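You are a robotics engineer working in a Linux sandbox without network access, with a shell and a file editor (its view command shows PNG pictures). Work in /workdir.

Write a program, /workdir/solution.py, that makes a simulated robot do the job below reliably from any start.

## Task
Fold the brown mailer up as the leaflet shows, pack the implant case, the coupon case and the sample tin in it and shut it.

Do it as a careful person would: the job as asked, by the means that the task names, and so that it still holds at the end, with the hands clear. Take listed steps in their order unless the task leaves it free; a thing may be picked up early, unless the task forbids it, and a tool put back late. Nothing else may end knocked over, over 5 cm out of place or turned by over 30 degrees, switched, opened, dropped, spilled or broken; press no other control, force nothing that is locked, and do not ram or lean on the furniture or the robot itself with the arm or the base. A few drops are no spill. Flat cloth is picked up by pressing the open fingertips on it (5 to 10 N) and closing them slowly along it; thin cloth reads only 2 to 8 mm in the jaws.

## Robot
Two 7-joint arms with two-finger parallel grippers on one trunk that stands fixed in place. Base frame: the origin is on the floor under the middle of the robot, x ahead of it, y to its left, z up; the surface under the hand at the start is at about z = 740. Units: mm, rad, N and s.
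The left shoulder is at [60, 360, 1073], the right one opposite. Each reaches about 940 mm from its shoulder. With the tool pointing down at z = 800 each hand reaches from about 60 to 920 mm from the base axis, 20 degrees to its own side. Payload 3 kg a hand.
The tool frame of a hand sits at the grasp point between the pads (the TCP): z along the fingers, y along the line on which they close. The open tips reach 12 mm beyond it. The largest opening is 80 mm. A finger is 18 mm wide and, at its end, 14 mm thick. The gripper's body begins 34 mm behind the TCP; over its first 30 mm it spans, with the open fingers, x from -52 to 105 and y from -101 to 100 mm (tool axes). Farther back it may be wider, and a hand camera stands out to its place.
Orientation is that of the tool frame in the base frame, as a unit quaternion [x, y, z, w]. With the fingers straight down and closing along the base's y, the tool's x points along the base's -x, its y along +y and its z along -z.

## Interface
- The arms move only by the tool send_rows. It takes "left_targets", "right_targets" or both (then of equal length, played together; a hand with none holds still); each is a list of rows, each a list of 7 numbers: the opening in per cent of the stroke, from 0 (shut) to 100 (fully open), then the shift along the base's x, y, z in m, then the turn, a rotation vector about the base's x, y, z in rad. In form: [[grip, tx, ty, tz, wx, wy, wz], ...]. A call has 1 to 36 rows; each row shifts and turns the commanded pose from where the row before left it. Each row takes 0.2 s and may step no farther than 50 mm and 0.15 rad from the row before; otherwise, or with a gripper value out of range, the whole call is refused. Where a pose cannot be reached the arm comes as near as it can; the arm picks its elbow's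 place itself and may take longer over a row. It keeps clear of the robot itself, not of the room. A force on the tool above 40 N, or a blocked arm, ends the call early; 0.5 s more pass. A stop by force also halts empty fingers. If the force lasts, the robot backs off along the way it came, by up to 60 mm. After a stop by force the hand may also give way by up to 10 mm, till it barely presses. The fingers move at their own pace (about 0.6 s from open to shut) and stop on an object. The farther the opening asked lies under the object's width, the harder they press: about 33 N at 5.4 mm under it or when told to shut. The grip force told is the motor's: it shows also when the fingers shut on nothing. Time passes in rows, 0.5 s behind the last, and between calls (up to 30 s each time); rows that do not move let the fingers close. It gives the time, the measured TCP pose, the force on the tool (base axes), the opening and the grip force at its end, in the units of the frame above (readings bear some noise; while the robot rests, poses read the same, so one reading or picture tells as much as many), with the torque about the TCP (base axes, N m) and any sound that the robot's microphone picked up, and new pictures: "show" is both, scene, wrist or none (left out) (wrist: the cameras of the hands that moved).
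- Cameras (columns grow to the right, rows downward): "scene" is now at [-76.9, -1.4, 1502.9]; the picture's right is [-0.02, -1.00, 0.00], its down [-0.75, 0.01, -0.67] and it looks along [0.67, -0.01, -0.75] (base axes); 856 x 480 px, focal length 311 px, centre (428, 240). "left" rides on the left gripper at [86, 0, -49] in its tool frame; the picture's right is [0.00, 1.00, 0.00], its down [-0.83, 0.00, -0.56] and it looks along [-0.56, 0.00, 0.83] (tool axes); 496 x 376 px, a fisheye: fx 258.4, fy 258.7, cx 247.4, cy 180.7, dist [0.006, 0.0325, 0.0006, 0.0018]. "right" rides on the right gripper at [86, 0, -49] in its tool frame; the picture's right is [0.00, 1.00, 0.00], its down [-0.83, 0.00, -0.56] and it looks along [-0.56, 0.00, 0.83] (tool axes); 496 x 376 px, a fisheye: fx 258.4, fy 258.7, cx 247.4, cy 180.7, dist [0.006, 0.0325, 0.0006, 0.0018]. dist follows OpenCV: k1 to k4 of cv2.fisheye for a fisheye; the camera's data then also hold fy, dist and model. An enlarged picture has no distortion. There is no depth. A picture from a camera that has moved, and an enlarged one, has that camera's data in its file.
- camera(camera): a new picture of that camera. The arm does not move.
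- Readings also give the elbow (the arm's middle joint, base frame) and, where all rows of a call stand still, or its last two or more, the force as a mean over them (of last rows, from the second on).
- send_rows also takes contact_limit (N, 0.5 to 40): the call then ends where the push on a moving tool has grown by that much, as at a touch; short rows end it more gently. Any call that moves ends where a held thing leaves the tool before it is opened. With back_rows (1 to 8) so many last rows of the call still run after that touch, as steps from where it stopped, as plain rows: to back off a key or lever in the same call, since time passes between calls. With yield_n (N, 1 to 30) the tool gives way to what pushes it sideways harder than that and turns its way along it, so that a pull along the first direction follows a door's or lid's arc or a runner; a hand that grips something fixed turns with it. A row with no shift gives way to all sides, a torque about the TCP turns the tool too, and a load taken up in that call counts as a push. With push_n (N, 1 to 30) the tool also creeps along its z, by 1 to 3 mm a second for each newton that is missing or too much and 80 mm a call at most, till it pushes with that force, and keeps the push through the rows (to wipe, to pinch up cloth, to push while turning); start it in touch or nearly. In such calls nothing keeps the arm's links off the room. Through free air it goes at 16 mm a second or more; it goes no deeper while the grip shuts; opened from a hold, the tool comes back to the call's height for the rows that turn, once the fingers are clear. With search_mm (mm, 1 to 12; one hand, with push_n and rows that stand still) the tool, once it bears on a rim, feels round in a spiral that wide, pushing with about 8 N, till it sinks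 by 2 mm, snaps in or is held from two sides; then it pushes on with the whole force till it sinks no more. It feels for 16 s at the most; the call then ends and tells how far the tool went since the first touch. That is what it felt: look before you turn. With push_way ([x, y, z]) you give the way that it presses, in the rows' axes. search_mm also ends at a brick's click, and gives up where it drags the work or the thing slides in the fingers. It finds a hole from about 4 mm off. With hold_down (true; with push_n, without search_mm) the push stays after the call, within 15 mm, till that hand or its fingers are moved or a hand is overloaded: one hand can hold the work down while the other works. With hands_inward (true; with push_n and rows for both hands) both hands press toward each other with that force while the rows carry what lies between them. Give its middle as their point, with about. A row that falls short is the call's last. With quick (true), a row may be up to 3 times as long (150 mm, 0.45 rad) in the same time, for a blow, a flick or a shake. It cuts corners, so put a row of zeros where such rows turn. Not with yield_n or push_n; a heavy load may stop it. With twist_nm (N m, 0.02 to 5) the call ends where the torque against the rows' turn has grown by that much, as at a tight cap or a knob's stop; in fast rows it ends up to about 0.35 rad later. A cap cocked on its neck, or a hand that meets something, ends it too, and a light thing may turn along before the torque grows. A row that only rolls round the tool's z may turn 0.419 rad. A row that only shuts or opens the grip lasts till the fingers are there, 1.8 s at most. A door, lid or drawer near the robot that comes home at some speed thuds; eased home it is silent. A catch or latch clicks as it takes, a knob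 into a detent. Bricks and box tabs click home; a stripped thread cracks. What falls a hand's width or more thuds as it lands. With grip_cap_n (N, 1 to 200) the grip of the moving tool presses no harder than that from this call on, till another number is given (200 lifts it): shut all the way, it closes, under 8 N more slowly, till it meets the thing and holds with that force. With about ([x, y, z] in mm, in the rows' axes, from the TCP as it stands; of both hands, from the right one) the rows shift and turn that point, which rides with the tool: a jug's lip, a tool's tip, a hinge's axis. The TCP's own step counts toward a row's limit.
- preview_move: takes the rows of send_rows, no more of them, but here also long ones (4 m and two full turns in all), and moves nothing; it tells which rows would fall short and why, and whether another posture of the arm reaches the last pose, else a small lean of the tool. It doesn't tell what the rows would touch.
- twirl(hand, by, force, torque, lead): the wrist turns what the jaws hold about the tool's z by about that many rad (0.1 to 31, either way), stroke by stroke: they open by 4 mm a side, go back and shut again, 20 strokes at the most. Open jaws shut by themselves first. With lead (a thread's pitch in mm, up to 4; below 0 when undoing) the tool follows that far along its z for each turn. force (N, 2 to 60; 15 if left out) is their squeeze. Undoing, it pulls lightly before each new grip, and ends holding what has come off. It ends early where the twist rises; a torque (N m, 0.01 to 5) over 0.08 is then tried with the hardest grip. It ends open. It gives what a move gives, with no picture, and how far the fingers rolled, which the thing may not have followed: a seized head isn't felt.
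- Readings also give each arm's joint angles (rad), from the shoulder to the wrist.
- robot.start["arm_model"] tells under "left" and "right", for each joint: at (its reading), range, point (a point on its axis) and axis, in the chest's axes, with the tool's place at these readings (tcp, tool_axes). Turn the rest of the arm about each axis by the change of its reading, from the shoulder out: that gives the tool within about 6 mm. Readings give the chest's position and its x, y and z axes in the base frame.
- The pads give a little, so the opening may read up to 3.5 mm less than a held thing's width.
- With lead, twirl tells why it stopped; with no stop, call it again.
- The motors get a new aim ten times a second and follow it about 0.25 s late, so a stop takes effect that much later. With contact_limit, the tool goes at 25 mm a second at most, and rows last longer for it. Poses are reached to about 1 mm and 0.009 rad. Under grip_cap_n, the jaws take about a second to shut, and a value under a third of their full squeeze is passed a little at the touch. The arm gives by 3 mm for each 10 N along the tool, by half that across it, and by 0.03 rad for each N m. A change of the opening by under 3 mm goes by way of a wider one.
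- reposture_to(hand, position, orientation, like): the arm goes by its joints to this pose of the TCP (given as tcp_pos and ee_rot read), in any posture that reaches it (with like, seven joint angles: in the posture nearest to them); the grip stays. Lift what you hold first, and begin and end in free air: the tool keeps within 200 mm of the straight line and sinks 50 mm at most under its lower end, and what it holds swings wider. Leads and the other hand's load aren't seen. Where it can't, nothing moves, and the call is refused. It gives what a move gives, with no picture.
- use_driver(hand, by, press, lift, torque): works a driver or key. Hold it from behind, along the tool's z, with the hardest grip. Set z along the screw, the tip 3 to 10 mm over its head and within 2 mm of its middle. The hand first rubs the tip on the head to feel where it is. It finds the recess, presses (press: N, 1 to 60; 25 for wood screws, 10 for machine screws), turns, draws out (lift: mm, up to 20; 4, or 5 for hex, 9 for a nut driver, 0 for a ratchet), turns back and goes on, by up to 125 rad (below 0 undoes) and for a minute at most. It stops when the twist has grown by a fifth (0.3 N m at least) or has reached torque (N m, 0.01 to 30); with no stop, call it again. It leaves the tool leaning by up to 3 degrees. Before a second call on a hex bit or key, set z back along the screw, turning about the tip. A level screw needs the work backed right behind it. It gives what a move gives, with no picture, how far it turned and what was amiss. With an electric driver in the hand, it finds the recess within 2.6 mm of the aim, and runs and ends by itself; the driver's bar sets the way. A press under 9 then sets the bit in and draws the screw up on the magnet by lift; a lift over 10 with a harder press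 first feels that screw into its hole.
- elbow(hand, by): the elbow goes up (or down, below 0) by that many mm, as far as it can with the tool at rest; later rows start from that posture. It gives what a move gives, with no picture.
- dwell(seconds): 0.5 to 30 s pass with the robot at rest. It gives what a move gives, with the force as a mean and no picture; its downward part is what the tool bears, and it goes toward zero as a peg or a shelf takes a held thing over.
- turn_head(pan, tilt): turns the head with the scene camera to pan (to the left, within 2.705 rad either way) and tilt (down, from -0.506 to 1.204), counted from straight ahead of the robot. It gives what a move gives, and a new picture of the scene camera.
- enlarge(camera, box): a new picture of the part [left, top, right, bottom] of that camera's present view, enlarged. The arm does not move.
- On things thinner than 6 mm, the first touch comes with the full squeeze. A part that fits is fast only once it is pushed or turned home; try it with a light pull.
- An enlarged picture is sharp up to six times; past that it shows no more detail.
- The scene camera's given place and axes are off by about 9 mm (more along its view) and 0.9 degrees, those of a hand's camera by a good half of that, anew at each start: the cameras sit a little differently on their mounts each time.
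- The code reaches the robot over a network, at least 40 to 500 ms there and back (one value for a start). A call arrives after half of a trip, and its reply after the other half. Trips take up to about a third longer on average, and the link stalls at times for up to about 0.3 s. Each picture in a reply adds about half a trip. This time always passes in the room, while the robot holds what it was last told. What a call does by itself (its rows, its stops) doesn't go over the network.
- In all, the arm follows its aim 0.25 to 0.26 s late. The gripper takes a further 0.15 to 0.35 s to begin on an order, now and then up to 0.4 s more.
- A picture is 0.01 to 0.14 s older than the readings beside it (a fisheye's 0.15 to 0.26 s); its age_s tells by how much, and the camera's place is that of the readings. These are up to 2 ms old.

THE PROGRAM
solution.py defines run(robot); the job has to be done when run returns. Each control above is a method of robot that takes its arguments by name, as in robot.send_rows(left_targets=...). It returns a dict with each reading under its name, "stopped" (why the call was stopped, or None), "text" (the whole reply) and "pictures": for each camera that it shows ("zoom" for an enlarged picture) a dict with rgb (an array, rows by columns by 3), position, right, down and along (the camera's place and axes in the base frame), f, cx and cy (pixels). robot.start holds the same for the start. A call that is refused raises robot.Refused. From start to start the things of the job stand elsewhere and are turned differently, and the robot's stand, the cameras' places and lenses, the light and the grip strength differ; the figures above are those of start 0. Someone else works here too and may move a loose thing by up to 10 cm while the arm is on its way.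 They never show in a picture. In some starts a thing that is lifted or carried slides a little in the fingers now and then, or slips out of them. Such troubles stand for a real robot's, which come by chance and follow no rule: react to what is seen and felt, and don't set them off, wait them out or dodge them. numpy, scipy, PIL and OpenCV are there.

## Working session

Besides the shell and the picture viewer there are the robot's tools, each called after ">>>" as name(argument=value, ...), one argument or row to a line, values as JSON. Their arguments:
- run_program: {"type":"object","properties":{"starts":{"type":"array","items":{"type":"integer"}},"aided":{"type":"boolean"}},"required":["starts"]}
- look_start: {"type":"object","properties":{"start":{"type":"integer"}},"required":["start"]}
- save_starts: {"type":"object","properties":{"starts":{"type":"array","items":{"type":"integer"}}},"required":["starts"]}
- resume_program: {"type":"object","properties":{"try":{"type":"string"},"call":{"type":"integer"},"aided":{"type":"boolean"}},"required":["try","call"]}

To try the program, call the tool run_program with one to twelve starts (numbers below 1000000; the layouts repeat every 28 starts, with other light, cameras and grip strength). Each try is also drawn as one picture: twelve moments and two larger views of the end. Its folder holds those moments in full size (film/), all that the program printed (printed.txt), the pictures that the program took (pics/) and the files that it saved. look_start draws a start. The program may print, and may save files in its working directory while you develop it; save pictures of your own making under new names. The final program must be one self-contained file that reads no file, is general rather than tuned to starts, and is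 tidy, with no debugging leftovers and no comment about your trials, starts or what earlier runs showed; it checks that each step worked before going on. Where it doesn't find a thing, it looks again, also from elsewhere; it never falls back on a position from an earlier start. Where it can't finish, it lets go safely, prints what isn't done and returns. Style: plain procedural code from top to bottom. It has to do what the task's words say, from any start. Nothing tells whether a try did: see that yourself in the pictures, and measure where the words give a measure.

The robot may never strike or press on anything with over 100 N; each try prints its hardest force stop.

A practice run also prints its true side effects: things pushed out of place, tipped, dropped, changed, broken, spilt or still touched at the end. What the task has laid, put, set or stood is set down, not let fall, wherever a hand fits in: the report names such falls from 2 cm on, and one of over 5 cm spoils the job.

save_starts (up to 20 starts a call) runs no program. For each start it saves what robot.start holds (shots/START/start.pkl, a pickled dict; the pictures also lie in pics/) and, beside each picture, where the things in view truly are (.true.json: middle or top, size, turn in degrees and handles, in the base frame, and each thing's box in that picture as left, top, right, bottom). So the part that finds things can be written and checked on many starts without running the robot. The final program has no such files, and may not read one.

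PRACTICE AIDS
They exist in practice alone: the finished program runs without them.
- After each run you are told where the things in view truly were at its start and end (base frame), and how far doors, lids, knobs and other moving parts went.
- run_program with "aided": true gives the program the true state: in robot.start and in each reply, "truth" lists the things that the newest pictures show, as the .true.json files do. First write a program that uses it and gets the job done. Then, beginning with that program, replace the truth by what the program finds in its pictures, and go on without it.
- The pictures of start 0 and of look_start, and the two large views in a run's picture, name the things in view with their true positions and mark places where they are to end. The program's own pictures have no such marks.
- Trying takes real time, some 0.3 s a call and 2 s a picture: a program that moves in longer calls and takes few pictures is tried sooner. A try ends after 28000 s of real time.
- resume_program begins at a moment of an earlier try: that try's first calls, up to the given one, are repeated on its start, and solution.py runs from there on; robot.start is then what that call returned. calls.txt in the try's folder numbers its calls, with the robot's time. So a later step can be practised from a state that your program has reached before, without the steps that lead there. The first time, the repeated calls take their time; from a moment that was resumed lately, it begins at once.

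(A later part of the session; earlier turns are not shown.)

```bash
cd /workdir; cat dev/steps3.py dev/steps4.py; for e in 46 48 50 51 52; do echo "## e$e"; cat dev/e$e.py; done
```

```text
def ear_grip(s, b=90, lean=6):
    R = tool2(-90, 0, lean); return B(*on('eRB' if s > 0 else 'eLB', s * 121, 101.5, {'B': b, 'eRB': 90, 'eLB': 90})), R
def pinch_ear(h, b0):
    s = -SIDE[h]; p, R = ear_grip(s, b0, 28); back = R.apply([0, 0, -1]); o = Bv(s * 6, 0, 0)
    move(h, (p + o + 70 * back, R, 60), step=25); move(h, (p + o + 40 * back, R), (p + o, R), step=15); move(h, (p, R, 20), step=3); grip(h, 0, 4); repb('ear pinched'); see('', 220, (0, 0, 40), False)
    play({h: [ear_grip(s, b, 6 + 22 * (90 - b) / (90 - b0)) for b in np.linspace(b0, 90, 12)]}); repb('upright'); see('', 220, (0, 0, 40), False)
def nudge_front(h, u):
    R = tool2(-90, 0, -12)
    move(h, (tip((u, -105, 130), R), R, 0), (tip((u, -105, 45), R), R), step=25); move(h, (tip((u, -62, 45), R), R), step=6); repb('nudged'); see('', 220, (0, 0, 40), False)
    move(h, (tip((u, -85, 45), R), R), step=6); move(h, (tip((u, -85, 130), R), R), step=25); see('', 220, (0, 0, 40), True)
def side_lift(h, v=-22, lv=-12):
    s = -SIDE[h]; g = other(h); p0 = aim(g); az = 0 if s > 0 else 180
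    roll = lambda a: turned(p0, (-s * 93.5, 0, 0), (0, -s, 0), a)
    def E(o, r=145): t = np.radians(o); return A(s * (93.5 + r * np.cos(t)), v, 1.5 + r * np.sin(t))
    def P(o, r, d=22, w=80): return padat(E(o, r), tool2(-90, s * 15 * min(1, (90 - o) / 40), lv * min(1, max(0, o - 30) / 30)), az, d, w)
    p, R, _ = P(16, 165); move(h, (p + (0, 0, 110), R, 100), step=30)
    play({g: [roll(a) for a in (2, 4, 6, 8, 10)]}); repb('rolled'); see('', 300, (0, 0, 40), False)
    move(h, (p, R), step=20); move(h, P(18, 152), P(20, 146), step=4); repb('ramp')
    play({h: [P(o, 145) for o in np.linspace(22, 40, 8)], g: [roll(a) for a in np.linspace(9, 0, 8)]}); repb('40'); see('', 300, (0, 0, 40), False)
    touch(g, 20, hold_down=True); repb('held'); see('', 300, (0, 0, 40), True)
    play({h: [P(o, 143, 22, w) for o, w in zip(np.linspace(44, 94, 12), np.linspace(76, 30, 12))]}); repb('94'); see('', 300, (0, 0, 40), False)
    play({h: [P(o, 143, 22, 30) for o in np.linspace(88, 40, 7)]}); raw(h, [[0, 0, 20]] * 3); see('free', 300, (0, 0, 40), False)
def side_roll(h, o0, v=-26, lv=-12):
    s = -SIDE[h]; R = tool2(-90, 0, lv)
    def K(u, z, w): return tip((s * (u + w / 2), v, z), R), R, w / 0.8
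    def E(o, d=18): t = np.radians(o); return K(93.5 + 145 * np.cos(t) + 16, 1.5 + 145 * np.sin(t) - d, 46)
    def F(phi, r): t = np.radians(phi); return K(90 - r * np.sin(t) + 5 * np.cos(t) + 14, 70 + r * np.cos(t) + 4 * np.sin(t), 46)
    def G(psi, r): t = np.radians(psi); u = 86.7 - r * np.cos(t) - 1.5 * np.sin(t); return K(u, 70.5 - r * np.sin(t) + 1.5 * np.cos(t), 95.5 - u)
    p = E(o0 - 12)[0]; move(h, (p + (0, 0, 75), R, 57), (p, R), step=20)
    def go(tag, path): play({h: path}); repb(tag); see('', 220, (s * 60, 0, 40), False)
    go('up', [E(o) for o in np.arange(o0 - 8, 91, 4)])
    go('45', [F(a, 55) for a in range(5, 46, 7)]); go('90', [F(a, 52) for a in range(50, 91, 8)])
    go('down 40', [G(a, 36) for a in range(0, 41, 8)]); go('down 70', [G(a, 40) for a in range(46, 71, 6)])
    go('down 88', [G(a, 42) for a in range(74, 89, 4)])
    go('squeeze', [G(90, 42)[:2] + (0,)] * 5)
def pinch_ear(h, b0):
    s = -SIDE[h]; p, R = ear_grip(s, b0, 28); back = R.apply([0, 0, -1]); o = Bv(s * 6, 0, 0)
    move(h, (p + o + 70 * back, R, 60), step=25); move(h, (p + o + 40 * back, R), (p + o, R), step=15); move(h, (p, R, 20), step=3); grip(h, 0, 7, grip_cap_n=3); repb('ear pinched'); see('', 220, (0, 0, 40), False)
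    play({h: [ear_grip(s, b, 6 + 22 * (92 - b) / (92 - b0)) for b in np.linspace(b0, 92, 12)]}); repb('upright'); see('', 220, (0, 0, 40), False)
    grip(h, 0, 4, grip_cap_n=200); repb('tight')
def preview(paths):
    n = max(map(len, paths.values())); rows = {}
    for h, path in paths.items():
        p, R = aim(h); rr = []
        for i in range(n):
            w = path[min(i, len(path) - 1)]
            rr.append([float(w[2] if len(w) > 2 else S['grip'][h]), *((w[0] - p) / 1000).tolist(), *(w[1] * R.inv()).as_rotvec().tolist()]); p, R = w[:2]
        rows[h + '_targets'] = rr
    return S['robot'].preview_move(**rows)['text']
def roll_path(s, v, lv):
    R = tool2(-90, 0, lv)
    def K(u, z, w): return tip((s * (u + w / 2), v, z), R), R, w / 0.8
    def E(o, d=18): t = np.radians(o); return K(93.5 + 145 * np.cos(t) + 16, 1.5 + 145 * np.sin(t) - d, 46)
    def F(phi, r): t = np.radians(phi); return K(90 - r * np.sin(t) + 5 * np.cos(t) + 14, 70 + r * np.cos(t) + 4 * np.sin(t), 46)
    def G(psi, r): t = np.radians(psi); u = 86.7 - r * np.cos(t) - 1.5 * np.sin(t); return K(u, 70.5 - r * np.sin(t) + 1.5 * np.cos(t), 95.5 - u)
    return [E(60), E(90), F(20, 55), F(45, 55), F(70, 52), F(90, 52), G(0, 36), G(40, 36), G(70, 40), G(90, 42)]
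def repb(tag='', hands='lr'):
    r = S['r']
    print('#%d %s' % (S.get('n',0), tag), *['| %s %s F%s w%.1f/%.0f' % (h[0], inB(A(*r[h + '_tcp_pos'])+pose(h)[1].apply([0,0,12])), S['Rb'].inv().apply(r[h + '_contact_force']), r[h+'_grip_width'], r[h+'_finger_force']) for h in ('left', 'right') if h[0] in hands])
    for l in r['text'].split('\n'):
        if not any(l.startswith(k) for k in ('clock','left_','right_','chest','head pan','left joints','right joints','stops so far')): print('    >', l[:130])
def pinch_ear(h, b0):
    s = -SIDE[h]; p, R = ear_grip(s, b0, 28); back = R.apply([0, 0, -1]); o = Bv(s * 6, 0, 0)
    move(h, (p + o + 70 * back, R, 60), step=25); move(h, (p + o + 40 * back, R), (p + o, R), step=15); move(h, (p, R, 20), step=3); grip(h, 0, 7, grip_cap_n=3); repb('ear pinched'); see('', 220, (0, 0, 40), False)
    play({h: [ear_grip(s, b, 20 + 8 * (77 - b) / (77 - b0)) for b in np.linspace(b0, 77, 8)]}); repb('77'); see('', 220, (0, 0, 40), False)
    grip(h, 0, 4, grip_cap_n=200); repb('tight'); grip(h, 0, 8); repb('tight')
def side_lift(h, v=-22, lv=-12):
    s = -SIDE[h]; g = other(h); p0 = aim(g); az = 0 if s > 0 else 180
    roll = lambda a: turned(p0, (-s * 93.5, 0, 0), (0, -s, 0), a)
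    def E(o, r=145): t = np.radians(o); return A(s * (93.5 + r * np.cos(t)), v, 1.5 + r * np.sin(t))
    def P(o, r, d=22, w=80): return padat(E(o, r), tool2(-90, s * 15 * min(1, (90 - o) / 40), lv * min(1, max(0, o - 30) / 30)), az, d, w)
    p, R, _ = P(16, 165); move(h, (p + (0, 0, 110), R, 100), step=30)
    play({g: [roll(a) for a in (2, 4, 6, 8, 10)]}); repb('rolled'); see('', 300, (0, 0, 40), False)
    move(h, (p, R), step=20); move(h, P(18, 152), P(20, 146), step=4); repb('ramp')
    play({h: [P(o, 145) for o in np.linspace(22, 40, 8)], g: [roll(a) for a in np.linspace(9, 0, 8)]}); repb('40'); see('', 300, (0, 0, 40), False)
    play({h: [P(o, 143, 22, w) for o, w in zip(np.linspace(44, 85, 10), np.linspace(76, 30, 10))]}); repb('85'); see('', 300, (0, 0, 40), False)
    play({g: [turned(p0, (0, 51.5, 1.5), (1, 0, 0), a) for a in np.linspace(2, 14, 5)]}); repb('B up'); see('', 300, (0, 0, 40), False)
    touch(g, 12, hold_down=True); repb('held'); see('', 300, (0, 0, 40), True)
    play({h: [P(o, 143, 22, 30) for o in np.linspace(80, 36, 7)]}); raw(h, [[0, 0, 20]] * 3); see('free', 300, (0, 0, 40), False)
def nudge_front(h, u):
    R = tool2(-90, 0, -12); w = np.sign(u) * 140
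    move(h, (tip((w, -100, 130), R), R, 0), (tip((w, -100, 60), R), R), (tip((u, -100, 48), R), R), step=25); move(h, (tip((u, -61, 48), R), R), step=6); repb('nudged'); see('', 220, (0, 0, 40), False)
    move(h, (tip((u, -95, 48), R), R), step=8); move(h, (tip((w, -100, 60), R), R), (tip((w, -100, 140), R), R), step=25); see('', 220, (0, 0, 40), True)
def latch(h, v=-26, lv=-12):
    s = -SIDE[h]; R = tool2(-90, 0, lv)
    def K(u, z, w): return tip((s * (u + w / 2), v, z), R), R, w / 0.8
    play({h: [K(95.2 - w, 36, w) for w in (22, 19, 16, 13, 11, 9, 9, 9)]}); repb('squeezed'); see('', 220, (s * 60, 0, 40), False)
    for z in (33, 31, 29, 27, 25, 23):
        play({h: [K(86.2, z, 9)] * 2}); repb('z%d' % z); see('', 220, (s * 60, 0, 40), False)
        if force(h)[2] > 24: break
    play({h: [K(86.2, 31, 9)] * 2})
    grip(h, 30, 4); see('open', 220, (s * 60, 0, 40), False); raw(h, [[0,0,20]]*3); see('free', 220, (0, 0, 40), False)
def hand_zoom(h, P, half=40):
    pic = call('camera', camera=h)['pictures'][h]; c = project(pic, B(*P))[0]; w = half * pic['f'] / np.linalg.norm(B(*P) - pic['position'])
    return call('enlarge', camera=h, box=[int(c[0] - w), int(c[1] - w * .75), int(c[0] + w), int(c[1] + w * .75)])
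def fine(tag, s=-1):
    r = zoom_at(B(s * 60, 0, 40), 220); a = {SHORT.get(t['name'].replace('brown mailer ', '')): t['now'] for t in r['truth'] if 'now' in t}; n = 'L' if s < 0 else 'R'
    print('    ', tag, {k: a.get(k) for k in ('o' + n, 't' + n, 'i' + n, 'F', 'B')})
def latch(h, v=-33, lv=-4):
    s = -SIDE[h]; R = tool2(-90, 0, lv)
    def K(z, w, ask=None): return tip((s * (95.2 - w / 2), v, z), R), R, (ask or w) / 0.8
    play({h: [K(36, w) for w in (22, 22, 22, 19, 16, 13, 11)] + [K(36, 9, 7)] * 4}); repb('squeezed'); fine('', s)
    for z in (31, 28, 26, 24, 22, 20, 18):
        play({h: [K(z, 9, 7)] * 2}); repb('z%d' % z); fine('', s)
        if force(h)[2] > 28: break
    play({h: [K(30, 9, 7)] * 2})
    grip(h, 30, 4); fine('open', s); raw(h, [[0,0,20]]*3); see('free', 220, (0, 0, 40), False)
def ear_flat(h, u=62):
    s = -SIDE[h]; R = tool2(0 if s > 0 else 180)
    def W(u, v0, v1, z=38, ask=None): return tip((s * u, (v0 + v1) / 2, z), R), R, (v1 - v0 if ask is None else ask) / 0.8
    move(h, W(122, -82, -28, 130), step=25); move(h, W(122, -82, -28), step=20); move(h, W(u, -82, -28), step=6); repb('swept', h[0]); see('', 200, (0, 0, 40), False)
    play({h: [W(u, -53 - k * 29, -48 + k * 20) for k in (0.8, 0.6, 0.4, 0.2, 0.1)] + [W(u, -53, -50, ask=0)] * 4}); repb('flat', h[0]); see('', 200, (0, 0, 40), False)
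    play({h: [W(u, -53.5, v) for v in (-46, -46, -40, -32, -24, -16, -8, 0, 8, 8)]}); see('opened', 200, (0, 0, 40), False)
    move(h, W(u, -62, 8), W(u, -62, 8, 130), step=20); see('free', 200, (0, 0, 40), False)
def pinch_ear(h, b0, b1=76):
    s = -SIDE[h]; L = lambda b: 6 + 90 - b; p, R = ear_grip(s, b0, L(b0)); back = R.apply([0, 0, -1]); o = Bv(s * 6, 0, 0)
    move(h, (p + o + (0, 0, 75), R, 60), step=25); move(h, (p + o, R), step=15); move(h, (p, R, 20), step=3); grip(h, 0, 4); repb('ear pinched'); see('', 220, (0, 0, 40), False)
    play({h: [ear_grip(s, b, L(b)) for b in np.linspace(b0, b1, 8)]}); repb('76'); see('', 220, (0, 0, 40), False)
def side_roll(h, o0, v=-28, lv=-10):
    s = -SIDE[h]; R = tool2(-90, 0, lv); g = other(h)
    def K(u, z, w): return tip((s * (u + w / 2), v, z), R), R, w / 0.8
    def E(o, d=18): t = np.radians(o); return K(93.5 + 145 * np.cos(t) + 16, 1.5 + 145 * np.sin(t) - d, 46)
    def F(phi, r): t = np.radians(phi); return K(90 - r * np.sin(t) + 5 * np.cos(t) + 14, 70 + r * np.cos(t) + 4 * np.sin(t), 46)
    def G(psi, r): t = np.radians(psi); u = 86.7 - r * np.cos(t) - 1.5 * np.sin(t); return K(u, 70.5 - r * np.sin(t) + 1.5 * np.cos(t), 95.5 - u)
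    p = E(o0 - 12)[0]; move(h, (p + (0, 0, 75), R, 57), (p, R), step=20)
    play({h: [E(o) for o in np.arange(o0 - 8, 91, 4)] + [F(a, 55) for a in range(5, 46, 7)] + [F(a, 52) for a in range(50, 91, 8)]}); repb('90'); fine('', s)
    play({h: [G(a, 36) for a in range(0, 41, 8)] + [G(a, 40) for a in range(46, 71, 6)]}); repb('70'); fine('', s)
    raw(g, [[0, 0, 0]] * 4, push_n=2, push_way=[0, 0, -1])
def latch(h, v=-31, lv=-6):
    s = -SIDE[h]; R = tool2(-90, 0, lv)
    def K(z, w, ask=None): return tip((s * (95.2 - w / 2), v, z), R), R, (ask or w) / 0.8
    play({h: [K(36, w) for w in (22, 22, 19, 16, 13, 11)] + [K(36, 9, 7)] * 4}); repb('squeezed'); fine('', s)
    for z in (30, 26, 22, 19):
        play({h: [K(z, 9, 7)] * 3}); repb('z%d' % z); fine('', s)
        if force(h)[2] > 22: break
    play({h: [K(30, 9, 7)] * 2})
    grip(h, 30, 4); raw(h, [[0,0,20]]*3); see('free', 220, (0, 0, 40), False)
def front_jaws(h, u, v0, v1, z=38, ask=None):
    s = -SIDE[h]; R = tool2(0 if s > 0 else 180)
    return tip((s * u, (v0 + v1) / 2, z), R), R, (v1 - v0 if ask is None else ask) / 0.8
def ear_flat(h, u=62):
    W = lambda *a, **k: front_jaws(h, *a, **k)
    move(h, W(122, -82, -28, 130), step=25); move(h, W(122, -82, -28), step=20); move(h, W(u, -82, -28), step=6)
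    play({h: [W(u, -55 - k * 27, -48 + k * 20) for k in (0.8, 0.6, 0.4, 0.2, 0.1)] + [W(u, -53, -46, ask=0)] * 4}); repb('flat', h[0])
def ear_free(h, u=62):
    W = lambda *a, **k: front_jaws(h, *a, **k)
    play({h: [W(u, -53.5, v) for v in (-44, -44, -40, -32, -24, -16, -8, 0, 8, 8)]})
    move(h, W(u, -62, 8), W(u, -62, 8, 130), step=20); see('free', 200, (0, 0, 40), False)
def pinch_front(h, u=62):
    W = lambda *a, **k: front_jaws(h, *a, **k)
    move(h, W(u + 60, -80, -25, 130), W(u, -80, -25, 130), W(u, -80, -25), step=25); play({h: [W(u, -53, -50, ask=w) for w in (40, 20, 0, 0, 0, 0)]}); repb('front pinched')
def side_lift(h):
    s = -SIDE[h]; g = other(h); p0 = aim(g); az = 0 if s > 0 else 180
    roll = lambda a: turned(p0, (-s * 93.5, 0, 0), (0, -s, 0), a)
    def E(o, r=145): t = np.radians(o); return A(s * (93.5 + r * np.cos(t)), 0, 1.5 + r * np.sin(t))
    def P(o, r, d=22, w=80): return padat(E(o, r), tool2(-90, s * 15 * min(1, (90 - o) / 40)), az, d, w)
    p, R, _ = P(16, 165); move(h, (p + (0, 0, 110), R, 100), step=30)
    play({g: [roll(a) for a in (2, 4, 6, 8, 10)]}); repb('rolled'); see('', 300, (0, 0, 40), False)
    move(h, (p, R), step=20); move(h, P(18, 152), P(20, 146), step=4)
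    play({h: [P(o, 145) for o in np.linspace(22, 40, 8)], g: [roll(a) for a in np.linspace(9, 0, 8)]}); repb('40'); see('', 300, (0, 0, 40), False)
    play({h: [P(o, 143, 22, w) for o, w in zip(np.linspace(44, 85, 10), np.linspace(76, 30, 10))]}); repb('85'); see('', 300, (0, 0, 40), False)
    play({h: [P(o, 143, 22, 30) for o in np.linspace(80, 36, 7)]}); raw(h, [[0, 0, 20]] * 3); see('free', 300, (0, 0, 40), False)
def ear(h, t, first=False, show=False):
    s = -SIDE[h]; W = lambda p, dz=0: ear_pose(s, t, *p[:3], p[3] + dz)
    start = [(162, 101, 39, 50), (162, 101, 66, 34), (134, 101, 66, 34)] if t > 0 else [(131, 104, 39, 36)]
    if first: reach(h, *W(start[0], 80), 100)
    move(h, W(start[0], 80), W(start[0]), step=20)
    move(h, *[W(p) for p in start[1:] + (EARS if t > 0 else EARS[:-1])], step=6); repb('over', h[0]); see('', 200, (0, 0, 40), False)
    move(h, W((84, 24, 38, 40)), W((104, 16, 34, 44)), W((124, 20, 30, 50)), step=10); move(h, W((124, 20, 30, 126)), step=20)
def pinch_ear(h, b0, b1=90):
    s = -SIDE[h]; L = lambda b: 6 + 90 - b; p, R = ear_grip(s, b0, L(b0)); o = Bv(s * 6, 0, 0)
    move(h, (p + o + Bv(s * 60, 0, 90), R, 60), (p + o + (0, 0, 75), R), step=25); move(h, (p + o, R), step=15); move(h, (p, R, 20), step=3); grip(h, 0, 4); repb('ear pinched'); see('', 220, (0, 0, 40), False)
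    play({h: [ear_grip(s, b, L(b)) for b in np.linspace(b0, b1, 12)]}); repb('90'); see('', 220, (0, 0, 40), False)
def latch(h, v=-31, lv=-6):
    s = -SIDE[h]; R = tool2(-90, 0, lv)
< truncated lines 176-188 >
...np.sin(t) - d, 46)
    def F(phi, r): t = np.radians(phi); return K(90 - r * np.sin(t) + 5 * np.cos(t) + 14, 70 + r * np.cos(t) + 4 * np.sin(t), 46)
    def G(psi, r): t = np.radians(psi); u = 86.7 - r * np.cos(t) - 1.5 * np.sin(t); return K(u, 70.5 - r * np.sin(t) + 1.5 * np.cos(t), 95.5 - u)
    p = E(o0 - 12)[0]; move(h, (p + (0, 0, 75), R, 57), (p, R), step=20)
    play({h: [E(o) for o in np.arange(o0 - 8, 91, 4)] + [F(5, 55)]}); repb('up'); see('', 220, (0, 0, 40), False)
    if between: between()
    play({h: [F(a, 55) for a in range(12, 46, 7)] + [F(a, 52) for a in range(50, 91, 8)]}); repb('90'); see('', 220, (0, 0, 40), False)
    play({h: [G(a, 36) for a in range(0, 41, 8)] + [G(a, 44) for a in range(46, 65, 6)]}); repb('70'); see('', 220, (0, 0, 40), False)
    raw(g, [[0, 0, 0]] * 4, push_n=2, push_way=[0, 0, -1])
def top_holder(h, N=10, lean=20):
    s = -SIDE[h]; R = tool2(0 if s > 0 else 180, s * lean)
    reach(h, tip((s * 84, 0, 100), R), R, 60); move(h, (tip((s * 84, 0, 80), R), R), step=10); hold(h, N); repb('top holder')

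def latch(h, v=-31, lv=-6):
    s = -SIDE[h]; R = tool2(-90, 0, lv)
    def K(z, w, ask=None): return tip((s * (95.2 - w / 2), v, z), R), R, (ask or w) / 0.8
    play({h: [K(z, w) for z, w in ((30, 29), (30, 26), (31, 23), (32, 20), (33.5, 17), (35, 14), (36.5, 11))] + [K(z, 9, 7) for z in (38, 39, 40, 40, 40)]}); repb('squeezed'); fine('', s)
    for z in (34, 30, 26, 22, 19):
        r = play({h: [K(z, 9, 7)] * 3}); repb('z%d' % z); fine('', s)
        if force(h)[2] > 22 or 'click' in r['text']: break
    play({h: [K(32, 9, 7)] * 2})
def pack(h, name, u, v, cam, width, depth=10, z=27.5):
    see('', 500, (0, 0, 0), False); t = truth(name); H = t['size'][2]
    R1 = tool2(cam); y1 = R1.apply([0, 1, 0]); a1 = np.degrees(np.arctan2(y1[1], y1[0]))
    d = 0 if 'tin' in name else (t['yaw'] + 90 - a1 + 90) % 180 - 90
    R = Rz(d) * R1; p = A(*t['centre'][:2], ZT + H - depth + 12.3)
    reach(h, p + (0, 0, 60), R, 100); move(h, (p, R), step=20); f0 = call('dwell', seconds=3)[h + '_contact_force'][2]; grip(h, 0, 4)
    move(h, (p + (0, 0, 15), R), step=8); f1 = call('dwell', seconds=3)[h + '_contact_force'][2]; repb('weight %.2f' % (f0 - f1), h[0])
    move(h, (p + (0, 0, 100), R), (tip((u, v, 115), R1), R1), step=25); move(h, (tip((u, v, z + 10), R1), R1), step=15); move(h, (tip((u, v, z), R1), R1), step=4); repb('low', h[0]); see('', 220, (0, 0, 40), False)
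    grip(h, min(100, (width + 10) / 0.8), 3); rise(h, 150); see('in', 220, (0, 0, 40), True)
    print([(t['name'], inB(t['centre']), t['yaw'], t['tilt']) for t in S['T'] if 'mailer' not in t['name']])
def lid_ang(e): return {'B': 87, 'Lid': e - 87}
def corner(e, back=0): return grasp_on('Lid', -85, 205, 140, lid_ang(e), True, back)
def wing_pose(s, e, u, n, w=56, ask=None, r=60, az=20):
    """front pad at n above the lid's mid plane, fingertip at u"""
    Q, t = frames(lid_ang(e))['Lid']; z = -A(s * np.cos(np.radians(az)), np.sin(np.radians(az)), 0); y = UP * -s
    R = S['Rb'] * Rot.from_matrix(Q @ np.c_[np.cross(y, z), y, z])
    return tip(Q @ A(s * u, 120.5 + r, 1.5 + n - w / 2) + t, R), R, (w if ask is None else ask) / 0.8
def wing_flat(h, e):
    s = -SIDE[h]; W = lambda *a, **k: wing_pose(s, e, *a, **k)
    p, R, g = W(175, -34); print('cam', R.apply([1, 0, 0])); reach(h, p, R, g); print(jq(h)); move(h, W(120, -34), step=20)
    arc = [W(82 + 40 * np.cos(t), 40 * np.sin(t) - 14) for t in np.radians(np.arange(-20, 91, 8))]
    play({h: arc}); repb('90'); see('', 240, (0, 40, 110), False)
    play({h: [W(u, 26) for u in (78, 73, 68, 63, 58)]}); repb('135'); see('', 240, (0, 40, 110), False)
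    play({h: [W(58, 1.5 + w / 2, w) for w in (48, 36, 24, 12)] + [W(58, 4.5, 6, 0)] * 4}); repb('flat'); see('', 240, (0, 40, 110), False)
def wing_free(h, e):
    s = -SIDE[h]; W = lambda *a, **k: wing_pose(s, e, *a, **k)
    play({h: [W(58, 4.5, 6, 50)] * 2 + [W(58, 26, 50)] * 2 + [W(u, 28, 50) for u in (66, 76, 90, 110, 140, 170)]}); see('free', 240, (0, 40, 110), False)
def tuck_cage(e, T, lam, d=40, u=-5, w=None):
    ang = dict(lid_ang(e), T=T); PB = on('T', u, 220 + d, ang, 0); C = on('Lid', u, 220, ang, 0); r = A(0, np.cos(np.radians(e)), np.sin(np.radians(e)))
    c = A(0, np.cos(np.radians(lam)), np.sin(np.radians(lam))); k = np.linalg.solve(np.c_[c[1:], r[1:]], (C - PB)[1:])
    R = tool2(180, 0, -lam); PA = PB + k[0] * c; w = w or k[0] + 1
    return tip(PA - c * (w / 2 - 1), R), R, w / 0.8
def tuck_fold(h, e=90):
    R = tool2(180); C = on('Lid', -5, 220, lid_ang(e)); w = 42
    def W(T, d=42):
        t = np.radians(e + T); P = C + d * A(0, np.cos(t), np.sin(t)); k = 14 * np.clip((95 - T) / 15, 0, 1)
        return tip(P + (0, k + w / 2, 0), R), R, w / 0.8
    p, R, g = W(-25); reach(h, p + (0, 0, 50), R, g); move(h, W(-25), step=20)
    play({h: [W(T) for T in range(-15, 100, 8)] + [tuck_cage(e, T, 0) for T in (105, 110, 110)]}); repb('tuck'); see('', 240, (0, 40, 110), False)
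def lid_shut(h):
    for es in ((94, 98, 102, 106, 110), (114, 118, 122, 126, 130, 134), (138, 142, 146, 150)):
        play({h: [tuck_cage(e, 110, (e - 90) / 3) for e in es]}); repb(str(es[-1]), h[0]); see('', 240, (0, 0, 80), False)
    play({h: [tuck_cage(e, T, 20, d) for e, T, d in ((153, 107, 34), (156, 104, 28), (159, 100, 24))]}); repb('159', h[0]); see('', 240, (0, 0, 80), False)
    def P(e, lam):
        R = tool2(180, 0, -lam); return tip(on('Lid', -5, 195, lid_ang(e), 0), R, (0, 40 * np.sign(R.apply([0, 1, 0]) @ Bv(0, 1, 0)), 12.3)), R, 100
    play({h: [P(159, 15)] * 2 + [P(e, l) for e, l in ((162, 12), (165, 9), (168, 6), (171, 3), (174, 0), (177, 0))]}); repb('177', h[0]); see('', 240, (0, 0, 80), False)
    touch(h, 5); repb('pressed', h[0]); see('', 240, (0, 0, 80), False); rise(h, 200); see('free', 240, (0, 0, 80), False)
def wing_pose(s, e, u, n, w=56, ask=None, r=60, az=15, phi=0, d=0):
    """front pad at n above the lid's mid plane, fingertip at u"""
    Q, t = frames(lid_ang(e))['Lid']; f = np.radians(phi); o = A(s * np.cos(f), 0, np.sin(f)); b = A(-s * np.sin(f), 0, np.cos(f))
    z = -(o * np.cos(np.radians(az)) + A(0, np.sin(np.radians(az)), 0)); y = b * -s
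    R = S['Rb'] * Rot.from_matrix(Q @ np.c_[np.cross(y, z), y, z])
    return tip(Q @ (A(s * u, 120.5 + r, 1.5 + n) - b * w / 2 + d * z) + t, R), R, (w if ask is None else ask) / 0.8
def wing_flat(h, e, last=0):
    s = -SIDE[h]; W = lambda *a, **k: wing_pose(s, e, *a, **k)
    p, R, g = W(175, -34); reach(h, p, R, g); move(h, W(120, -34), step=20)
    arc = [W(82 + 40 * np.cos(t), 40 * np.sin(t) - 14) for t in np.radians(np.arange(-20, 91, 8))]
    k = max(last, 6)
    play({h: arc + [W(u, 26) for u in (78, 73, 68, 63, 58)] + [W(58, 1.5 + w / 2, w) for w in (48, 36, 24, 16)] + [W(58, k - 1.5, k, last)] * 4}); repb('flat'); see('', 240, (0, 40, 110), False)
def unbend(h, e, to=62):
    s = -SIDE[h]
    def E(th, rho=61): t = np.radians(th); return wing_pose(s, e, 82 + rho * np.cos(t), rho * np.sin(t), 80, r=57, az=5, phi=55, d=14)
    p, R, g = E(108, 75); back = R.apply([0, 0, -1])
    move(h, (p + 50 * back, R, g), (p, R), step=20)
    play({h: [E(106, 68), E(104, 63)] + [E(t, 60) for t in np.linspace(100, to, 8)]}); repb('unbent'); see('', 240, (0, 40, 110), False)
    play({h: [E(t, 62) for t in (70, 80, 90)] + [E(100, 70)]}); move(h, (p + 60 * back, R), step=20); see('free', 240, (0, 40, 110), False)
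def tuck_fold(h, e=90, top=122):
    R = tool2(180); C = on('Lid', -5, 220, lid_ang(e)); w = 44
    def W(T, d=44):
        t = np.radians(e + T); P = C + d * A(0, np.cos(t), np.sin(t)); k = 14 * np.clip((95 - T) / 15, 0, 1)
        return tip(P + (0, k + w / 2, 0), R), R, w / 0.8
    p, R, g = W(-25); reach(h, p + (0, 0, 50), R, g); move(h, W(-25), step=20)
    play({h: [W(T) for T in range(-15, 100, 8)] + [tuck_cage(e, T, 0, 44) for T in (105, 112, 118, top, top)]}); repb('tuck'); see('', 240, (0, 40, 110), False)
def lid_shut(h, top=122):
    for es in ((94, 98, 102, 106, 110), (114, 118, 122, 126, 130, 134), (138, 142, 146, 150)):
        play({h: [tuck_cage(e, top + (112 - top) * (e - 90) / 55, (e - 90) / 3, 44 - max(0, e - 138) * 0.8) for e in es]}); repb(str(es[-1]), h[0]); see('', 240, (0, 0, 80), False)
    play({h: [tuck_cage(e, T, 20, d) for e, T, d in ((153, 107, 31), (156, 104, 28), (159, 100, 24))]}); repb('159', h[0]); see('', 240, (0, 0, 80), False)
    def P(e, lam):
        R = tool2(180, 0, -lam); return tip(on('Lid', -5, 195, lid_ang(e), 0), R, (0, 40 * np.sign(R.apply([0, 1, 0]) @ Bv(0, 1, 0)), 12.3)), R, 100
    play({h: [P(159, 15)] * 2 + [P(e, l) for e, l in ((162, 12), (165, 9), (168, 6), (171, 3), (174, 0), (177, 0))]}); repb('177', h[0]); see('', 240, (0, 0, 80), False)
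    play({h: [P(180, 0), P(182, 0)]}); repb('pressed', h[0]); see('', 240, (0, 0, 80), False); rise(h, 200); see('free', 240, (0, 0, 80), False)
def tuck_side(e, T, back=0, w=0, lift=0):
    p, R = grasp_on('T', 66, 262, 8, dict(lid_ang(e), T=T), True, back); return p + (0, 0, lift), R, w / 0.8
def lid_shut(h, top=122):
    for es in ((94, 98, 102, 106, 110), (114, 118, 122, 126, 130, 134), (138, 142, 146, 150)):
        play({h: [tuck_cage(e, top + (112 - top) * (e - 90) / 55, (e - 90) / 3, 44 - max(0, e - 138) * 0.8) for e in es]}); repb(str(es[-1]), h[0]); see('', 240, (0, 0, 80), False)
    def P(e, lam, w=48):
        R = tool2(180, 0, -lam); return tip(on('Lid', -5, 186, lid_ang(e), 0), R, (0, (w / 2 - 1) * np.sign(R.apply([0, 1, 0]) @ Bv(0, 1, 0)), 12.3)), R, w / 0.8
    play({h: [P(e, l) for e, l in ((153, 19), (156, 17), (159, 14), (162, 11), (165, 8), (168, 5), (171, 2), (174, -1), (177, -4))]}); repb('177', h[0]); see('', 240, (0, 0, 80), False)
    play({h: [P(180, -4), P(182, -4)]}); repb('pressed', h[0]); see('', 240, (0, 0, 80), False); rise(h, 200); see('free', 240, (0, 0, 80), False)
## e46
def run(robot):
    resume(robot); S['grip']={'left':60,'right':75}
    carry('left',(490,0)); side_holder('right',195,20,6); see('', 260, (0, 40, 40), True)
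    ear('left',1,True,False); ear('left',-1,False,False); ear_flat('left'); ear_free('left')
    side_holder('left',195,20,6); let_go('right'); see('', 260, (0, 40, 40), True)
    ear('right',1,True,False); ear('right',-1,False,False); ear_flat('right')
    let_go('left', 130); see('', 260, (0, 40, 40), True); side_lift('left')
    ear_free('right'); R = tool2(-90); move('right', (tip((220, 0, 150), R), R)); pinch_front('left'); see('', 260, (0, 40, 40), True); side_lift('right')
    see('', 260, (0, 40, 40), True)
## e48
def run(robot):
    resume(robot); S['grip']={'left':0,'right':37.5}
    pinch_ear('right', 56, 68)
    grip('left', 60, 3); move('left', front_jaws('left', 62, -76, -28, 120), front_jaws('left', 200, -76, -28, 150), step=25)
    touch('right', 8, hold_down=True); see('held', 220, (0, 0, 40), True)
    def up():
        p0 = aim('right')
        play({'right': [turned(p0, (0, 51.5, 1.5), (1, 0, 0), a) for a in np.linspace(2, 23, 8)]}); repb('B up')
        touch('right', 12, hold_down=True); see('held', 220, (0, 0, 40), False)
    side_roll('left', 39, between=up); latch('left')
    grip('left', 45, 3); rise('left', 110); move('left', (aim('left')[0] + Bv(-60, 0, 20), None))
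    grip('right', 30, 3); see('open', 220, (0, 0, 40), False); rise('right', 140); R = tool2(-90); move('right', (tip((220, 0, 150), R), R)); see('free', 220, (0, 0, 40), True)
    top_holder('left'); see('held', 220, (0, 0, 40), True)
    side_roll('right', 40, 0, 0); latch('right', 0, 0)
    grip('right', 45, 3); rise('right', 110); move('right', (aim('right')[0] + Bv(120, 0, 60), None))
    let_go('left'); move('left', (aim('left')[0] + Bv(-120, 0, 60), None)); see('free', 220, (0, 0, 40), True)
## e50
def run(robot):
    resume(robot); S['grip']={'left':60,'right':45}
    for h in ('right','left'):
        s = -SIDE[h]; R = tool2(0 if s > 0 else 180)
        reach(h, tip((s * 80, 0, 100), R), R, 60); move(h, (tip((s * 80, 0, 80), R), R), step=10); hold(h, 20); repb('pressed'); fine('', s)
        let_go(h); home(h)
    pack('left', 'implant case', -24, 4, -90, 52); home('left')
    pack('right', 'coupon case', 29, 4, -90, 42)
    pack('right', 'sample tin', -18, 4, -90, 50, 12, 29); home('right'); see('', 220, (0, 0, 40), True)
    reach('left', *corner(37, 110), 100); move('left', corner(37), step=20); grip('left', 0, 5); repb('pinched')
    play({'left': [corner(e) for e in np.linspace(40, 90, 14)]}); repb('up'); see('', 240, (0, 40, 110), False)
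    wing_flat('right', 90)
    grip('left', 60, 3); move('left', corner(90, 90), step=20)
    wing_flat('left', 90); wing_free('left', 90)
    tuck_fold('left'); wing_free('right', 90)
    lid_shut('left'); home('left'); home('right'); dwell(10); see('end', 200, (0, 0, 40), False)
## e51
def run(robot):
    resume(robot); S['grip']={'left':77.5,'right':75}
    reach('left', *corner(37, 110), 100); move('left', corner(37), step=20); grip('left', 0, 5); repb('pinched')
    play({'left': [corner(e) for e in np.linspace(40, 90, 14)]}); repb('up'); see('', 240, (0, 40, 110), True)
    wing_flat('right', 90)
    grip('left', 60, 3); move('left', corner(90, 90), step=20)
    wing_flat('left', 90, 12); wing_free('left', 90)
    tuck_fold('left'); wing_free('right', 90); unbend('right', 90); move('right', (aim('right')[0] + Bv(80, 0, 30), None))
    lid_shut('left'); home('left'); home('right'); dwell(10); see('end', 200, (0, 0, 40), False)
    print([(t['name'], t['now']) for t in S['T'] if t['name'].endswith('lid')])
## e52
def run(robot):
    resume(robot); S['grip']={'left':77.5,'right':75}
    reach('left', *corner(37, 110), 100); move('left', corner(37), step=20); grip('left', 0, 5); repb('pinched')
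    play({'left': [corner(e) for e in np.linspace(40, 90, 14)]}); repb('up'); see('', 240, (0, 40, 110), True)
    wing_flat('right', 90, 10.5); wing_free('right', 90)
    print(tuck_side(90, 0)[1].apply([1, 0, 0]))
    move('right', tuck_side(90, 0, 90, 40), tuck_side(90, 0, 0, 40), step=20); grip('right', 0, 4); repb('tuck pinched')
    grip('left', 60, 3); move('left', corner(90, 90), step=20)
    wing_flat('left', 90, 10.5)
    play({'right': [tuck_side(90, T) for T in list(np.linspace(5, 96, 15)) + [92, 88]]}); repb('rolled'); print(jq('right')); see('', 240, (0, 40, 110), False); wing_free('left', 90)
    p, R, g = tuck_cage(90, 87, -15, 44, w=60); reach('left', p + (0, 0, 50), R, g); move('left', (p, R), step=10); move('left', tuck_cage(90, 87, -15, 44), step=5); repb('caged'); see('', 240, (0, 40, 110), False)
    play({'right': [tuck_side(90, 88, 0, 14)] * 3 + [tuck_side(90, 88, 0, 14, 3)] + [tuck_side(90, 88, b, 14, 3) for b in (10, 20, 35, 60, 90)]}); see('', 240, (0, 40, 110), False)
    play({'left': [tuck_cage(90, T, l, 44) for T, l in ((97, -12), (102, -9), (107, -6), (112, -3), (117, 0), (122, 0))]}); repb('122'); see('', 240, (0, 40, 110), False)
    lid_shut('left'); home('left'); home('right'); dwell(10); see('end', 200, (0, 0, 40), False)
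```

```bash
cd /workdir; sed -n 172,184p dev/steps3.py; echo ----; sed -n 1,6p dev/steps4.py; for e in 36 37 38 39 40 41 42 43 44 45; do echo "## e$e"; cat dev/e$e.py; done; cat dev/edge.py dev/rectall.py mont.py last.sh; ls runs | tail -50
```

```text
    move(h, (p + o + Bv(s * 60, 0, 90), R, 60), (p + o + (0, 0, 75), R), step=25); move(h, (p + o, R), step=15); move(h, (p, R, 20), step=3); grip(h, 0, 4); repb('ear pinched'); see('', 220, (0, 0, 40), False)
    play({h: [ear_grip(s, b, L(b)) for b in np.linspace(b0, b1, 12)]}); repb('90'); see('', 220, (0, 0, 40), False)
def latch(h, v=-31, lv=-6):
    s = -SIDE[h]; R = tool2(-90, 0, lv)
    def K(z, w, ask=None): return tip((s * (95.2 - w / 2), v, z), R), R, (ask or w) / 0.8
    play({h: [K(36, w) for w in (22, 22, 19, 16, 13, 11)] + [K(36, 9, 7)] * 4}); repb('squeezed'); fine('', s)
    for z in (30, 26, 22, 19):
        play({h: [K(z, 9, 7)] * 3}); repb('z%d' % z); fine('', s)
        if force(h)[2] > 22: break
    play({h: [K(30, 9, 7)] * 2})
def hold_wall(h, v=20, lv=6):
    s = -SIDE[h]; R = tool2(-90, 0, lv)
    move(h, (tip((s * 90, v, 100), R), R, 45), (tip((s * 90, v, 42), R), R), step=20); grip(h, 0, 4); repb('wall held'); see('', 220, (0, 0, 40), False)
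----
def side_roll(h, o0, v=-28, lv=-10, between=None):
    s = -SIDE[h]; R = tool2(-90, 0, lv); g = other(h)
    def K(u, z, w): return tip((s * (u + w / 2), v, z), R), R, w / 0.8
    def E(o, d=18): t = np.radians(o); return K(93.5 + 145 * np.cos(t) + 16, 1.5 + 145 * np.sin(t) - d, 46)
    def F(phi, r): t = np.radians(phi); return K(90 - r * np.sin(t) + 5 * np.cos(t) + 14, 70 + r * np.cos(t) + 4 * np.sin(t), 46)
    def G(psi, r): t = np.radians(psi); u = 86.7 - r * np.cos(t) - 1.5 * np.sin(t); return K(u, 70.5 - r * np.sin(t) + 1.5 * np.cos(t), 95.5 - u)
## e36
def run(robot):
    resume(robot); S['grip']={'left':0,'right':75}; h='left'
    S['c']=S['c']+Bv(0,7,0)
    def G(b, l, back=0): return grasp_on('Lid', -85, 205, 140, {'B': b, 'Lid': l}, True, back)
    def go(a,b):
        n = int(np.abs(A(*a) - b).max() / 3.5) + 2
        play({h: [G(*(A(*a) + (A(*b) - A(*a)) * k / n)) for k in range(1, n + 1)]}); repb(str(b),'l'); see('', 260, (0, 80, 80), False)
    dwell(30); see('30', 260, (0, 80, 80), False); dwell(30); see('60', 260, (0, 80, 80), False)
    go((150,-78),(135,-70)); go((135,-70),(98,-61))
    grip(h, 100, 4); see('open', 260, (0, 80, 80), False); move(h, G(98, -61, 110), step=20); see('free', 260, (0, 80, 80), False); dwell(30); see('later', 260, (0, 80, 80), False)
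## e37
def run(robot):
    resume(robot); S['grip']={'left':100,'right':100}
    print(S['r']['left_tcp_pos'],S['r']['right_tcp_pos'])
    let_go('right'); side_holder('right'); see('', 260, (0, 40, 40), True)
    front_wall(); raise_back(); lid_back(); carry('left',(490,0))
## e38
def run(robot):
    resume(robot); S['grip']={'left':60,'right':75}
    carry('left',(490,0)); side_holder('right',180,20,5); see('', 260, (0, 40, 40), True)
    ear('left',-1,True,False); ear('left',1)
    side_holder('left',180,20,5); let_go('right'); see('', 260, (0, 40, 40), True)
    ear('right',-1,True,False); ear('right',1,False,False)
## e39
def run(robot):
    resume(robot); S['grip']={'left':75,'right':100}
    nudge_front('right', 60)
    pinch_ear('right', 56); raw('right', [[0,0,-1]]*2); repb('pressed'); see('', 220, (0, 0, 40), True)
    let_go('left', 130); print(jq('left'))
    R = tool2(-90); move('left', (tip((-240, -22, 130), R), R, 100))
    side_lift('left'); side_roll('left', S['ang']['oL']+4)
## e40
def run(robot):
    resume(robot); S['grip']={'left':100,'right':0}
    print(S['r']['right_finger_force'], jq('left'), jq('right'))
    for hl in (6, 12, 18, 24):
        for lv in (-12, -20, -28):
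            print(hl, lv, preview({'right': [ear_grip(1, 90, hl)], 'left': roll_path(-1, -26, lv)})[:400].replace('\n', ' '))
## e41
def run(robot):
    resume(robot); S['grip']={'left':37.5,'right':0}
    nudge_front('left', -76)
    side_roll('left', 44)
    h='left'
    for i in range(3):
        raw(h, [[0,0,-1.5]]*2); repb('down'); see('', 220, (-60, 0, 40), False)
    raw(h, [[0,0,1.5]]*5)
    grip(h, 30, 4); see('open', 220, (-60, 0, 40), False); raw(h, [[0,0,20]]*6); see('free', 220, (0, 0, 40), False)
## e42
def run(robot):
    resume(robot); S['grip']={'left':30,'right':0}
    raw('right', [[0, 0, 0]] * 4, push_n=2, push_way=[0, 0, -1]); repb('eased')
    latch('left')
## e43
def run(robot):
    resume(robot); S['grip']={'left':30,'right':0}
    h='left'; R = tool2(-90, 0, -8)
    move(h, (tip((-90, -20, 92), R), R, 0)); grip(h, 0, 3)
    for z in (76, 73, 71, 69, 67, 65, 63):
        move(h, (tip((-90, -15, z), R), R), step=2); repb('z%d' % z); see('', 220, (-60, 0, 40), False)
        if force(h)[2] > 25: break
    raw(h, [[0,0,10]]*2); see('free', 220, (0, 0, 40), False)
## e44
def run(robot):
    resume(robot); S['grip']={'left':0,'right':0}
    R = tool2(-90, 0, -8); move('left', (tip((-260, -20, 130), R), R)); zoom_at(B(-86, 0, 30), 75)
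    R = tool2(-40, -10, 0); move('left', (tip((-110, -5, 110), R), R, 100))
    hand_zoom('left', (-86, 0, 5), 30)
    hand_zoom('left', (-88, -45, 60), 30)
## e45
def run(robot):
    resume(robot); S['grip']={'left':75,'right':100}
    ear_flat('right'); R = tool2(-90); move('right', (tip((100, 30, 140), R), R))
    pinch_ear('right', 56); raw('right', [[0,0,-1]]*3); repb('pressed'); see('', 220, (0, 0, 40), True)
    let_go('left', 130); ear_flat('left')
    move('left', (tip((-240, -22, 130), R), R, 100)); see('', 220, (0, 0, 40), True)
    side_lift('left'); side_roll('left', 44); latch('left')
import pickle, numpy as np, cv2,sys
for k in range(14):
    s=pickle.load(open(f'shots/{k}/start.pkl','rb')); p=s['pictures']['scene']
    out=[]
    for y in (-200,-100,100,200):
        X=np.arange(200,450,1.); d=np.c_[X,0*X+y,0*X+740]-np.array(p['position'])
        z=d@np.array(p['along']); u=p['cx']+p['f']*(d@np.array(p['right']))/z; v=p['cy']+p['f']*(d@np.array(p['down']))/z
        g=cv2.remap(p['rgb'].astype('f4').mean(2),u.astype('f4')[None],v.astype('f4')[None],cv2.INTER_LINEAR)[0]
        dg=np.convolve(g,[1,1,1,0,-1,-1,-1],'same'); dg[:4]=dg[-4:]=0
        pk=[(int(X[i]),int(dg[i])) for i in range(4,len(X)-4) if dg[i]==dg[i-4:i+5].max() and dg[i]>25]
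        out.append(pk)
    print(k,out)
import pickle, numpy as np, cv2
from PIL import Image, ImageDraw
W=Image.new('RGB',(4*440,4*300))
for k in range(14):
    s=pickle.load(open(f'shots/{k}/start.pkl','rb')); p=s['pictures']['scene']
    X,Y=np.meshgrid(np.arange(1000,-50,-3.5),np.arange(770,-770,-3.5),indexing='ij')
    d=np.stack([X,Y,740+0*X],-1)-np.array(p['position'])
    z=d@np.array(p['along']); u=p['cx']+p['f']*(d@np.array(p['right']))/z; v=p['cy']+p['f']*(d@np.array(p['down']))/z
    im=Image.fromarray(cv2.remap(p['rgb'],u.astype('f4'),v.astype('f4'),cv2.INTER_LINEAR)); D=ImageDraw.Draw(im)
    for x in (100,200,300,400,800): D.line([(0,(1000-x)/3.5),(12,(1000-x)/3.5)],fill=(255,0,0)); D.line([(214,(1000-x)/3.5),(226,(1000-x)/3.5)],fill=(255,0,0)); D.text((14,(1000-x)/3.5-5),str(x),fill=(255,0,0))
    D.text((3,3),str(k),fill=(255,255,0)); W.paste(im,(440*(k%4),300*(k//4)))
    print(k,np.round(p['position']),s['head pan, tilt'] if 'head pan, tilt' in s else '',round(p['f']))
W.save('pics/m.png')
import sys,glob
from PIL import Image, ImageDraw
# usage: mont.py run cols scale n1 n2 ...   (numbers of pics, or 'all', or 'film')
run=sorted(glob.glob(f'runs/{int(sys.argv[1]):03d}_*'))[0]
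cols=int(sys.argv[2]); sc=float(sys.argv[3]); fs=[]
for a in sys.argv[4:]:
    if a=='all': fs+=[f for f in sorted(glob.glob(run+'/pics/*.png')) if '/000_' not in f]
    elif a=='film': fs+=sorted(glob.glob(run+'/film/*.png'))
    elif '-' in a:
        lo,hi=map(int,a.split('-')); fs+=[f for f in sorted(glob.glob(run+'/pics/*.png'),key=lambda f:int(f.split('/')[-1].split('_')[0])) if lo<=int(f.split('/')[-1].split('_')[0])<=hi]
    elif a.isdigit(): fs+=sorted(glob.glob(run+f'/pics/{int(a):03d}_*.png'))
    else: fs+=sorted(glob.glob(run+'/'+a))
ims=[Image.open(f).convert('RGB') for f in fs]
w=int(max(i.width for i in ims)*sc); h=int(max(i.height for i in ims)*sc)
W=Image.new('RGB',(w*cols,h*((len(ims)+cols-1)//cols)))
for k,(f,m) in enumerate(zip(fs,ims)):
    s=min(w/m.width,h/m.height); m=m.resize((int(m.width*s),int(m.height*s)),Image.LANCZOS)
    ImageDraw.Draw(m).text((3,3),f.split('/')[-1],fill=(255,255,0))
    W.paste(m,(w*(k%cols),h*(k//cols)))
W.save('pics/m.png'); print(W.size,len(ims))
d=$(ls -d runs/* | sort -t/ -k2 -n | tail -1); echo $d; cut -c1-${1:-260} $d/printed.txt
037_start5
038_start5
039_start13
040_start13
041_start13
042_start13
043_start13
044_start13
045_start13
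046_start13
047_start13
048_start13
049_start13
050_start13
051_start13
052_start13
053_start13
054_start13
055_start13
056_start13
057_start13
058_start13
059_start13
060_start13
061_start13
062_start13
063_start13
064_start13
065_start13
066_start13
067_start13
068_start13
069_start13
070_start13
071_start13
072_start13
073_start13
074_start13
075_start13
076_start13
077_start13
078_start13
079_start13
080_start13
081_start13
082_start13
083_start13
084_start13
085_start13
086_start13
```

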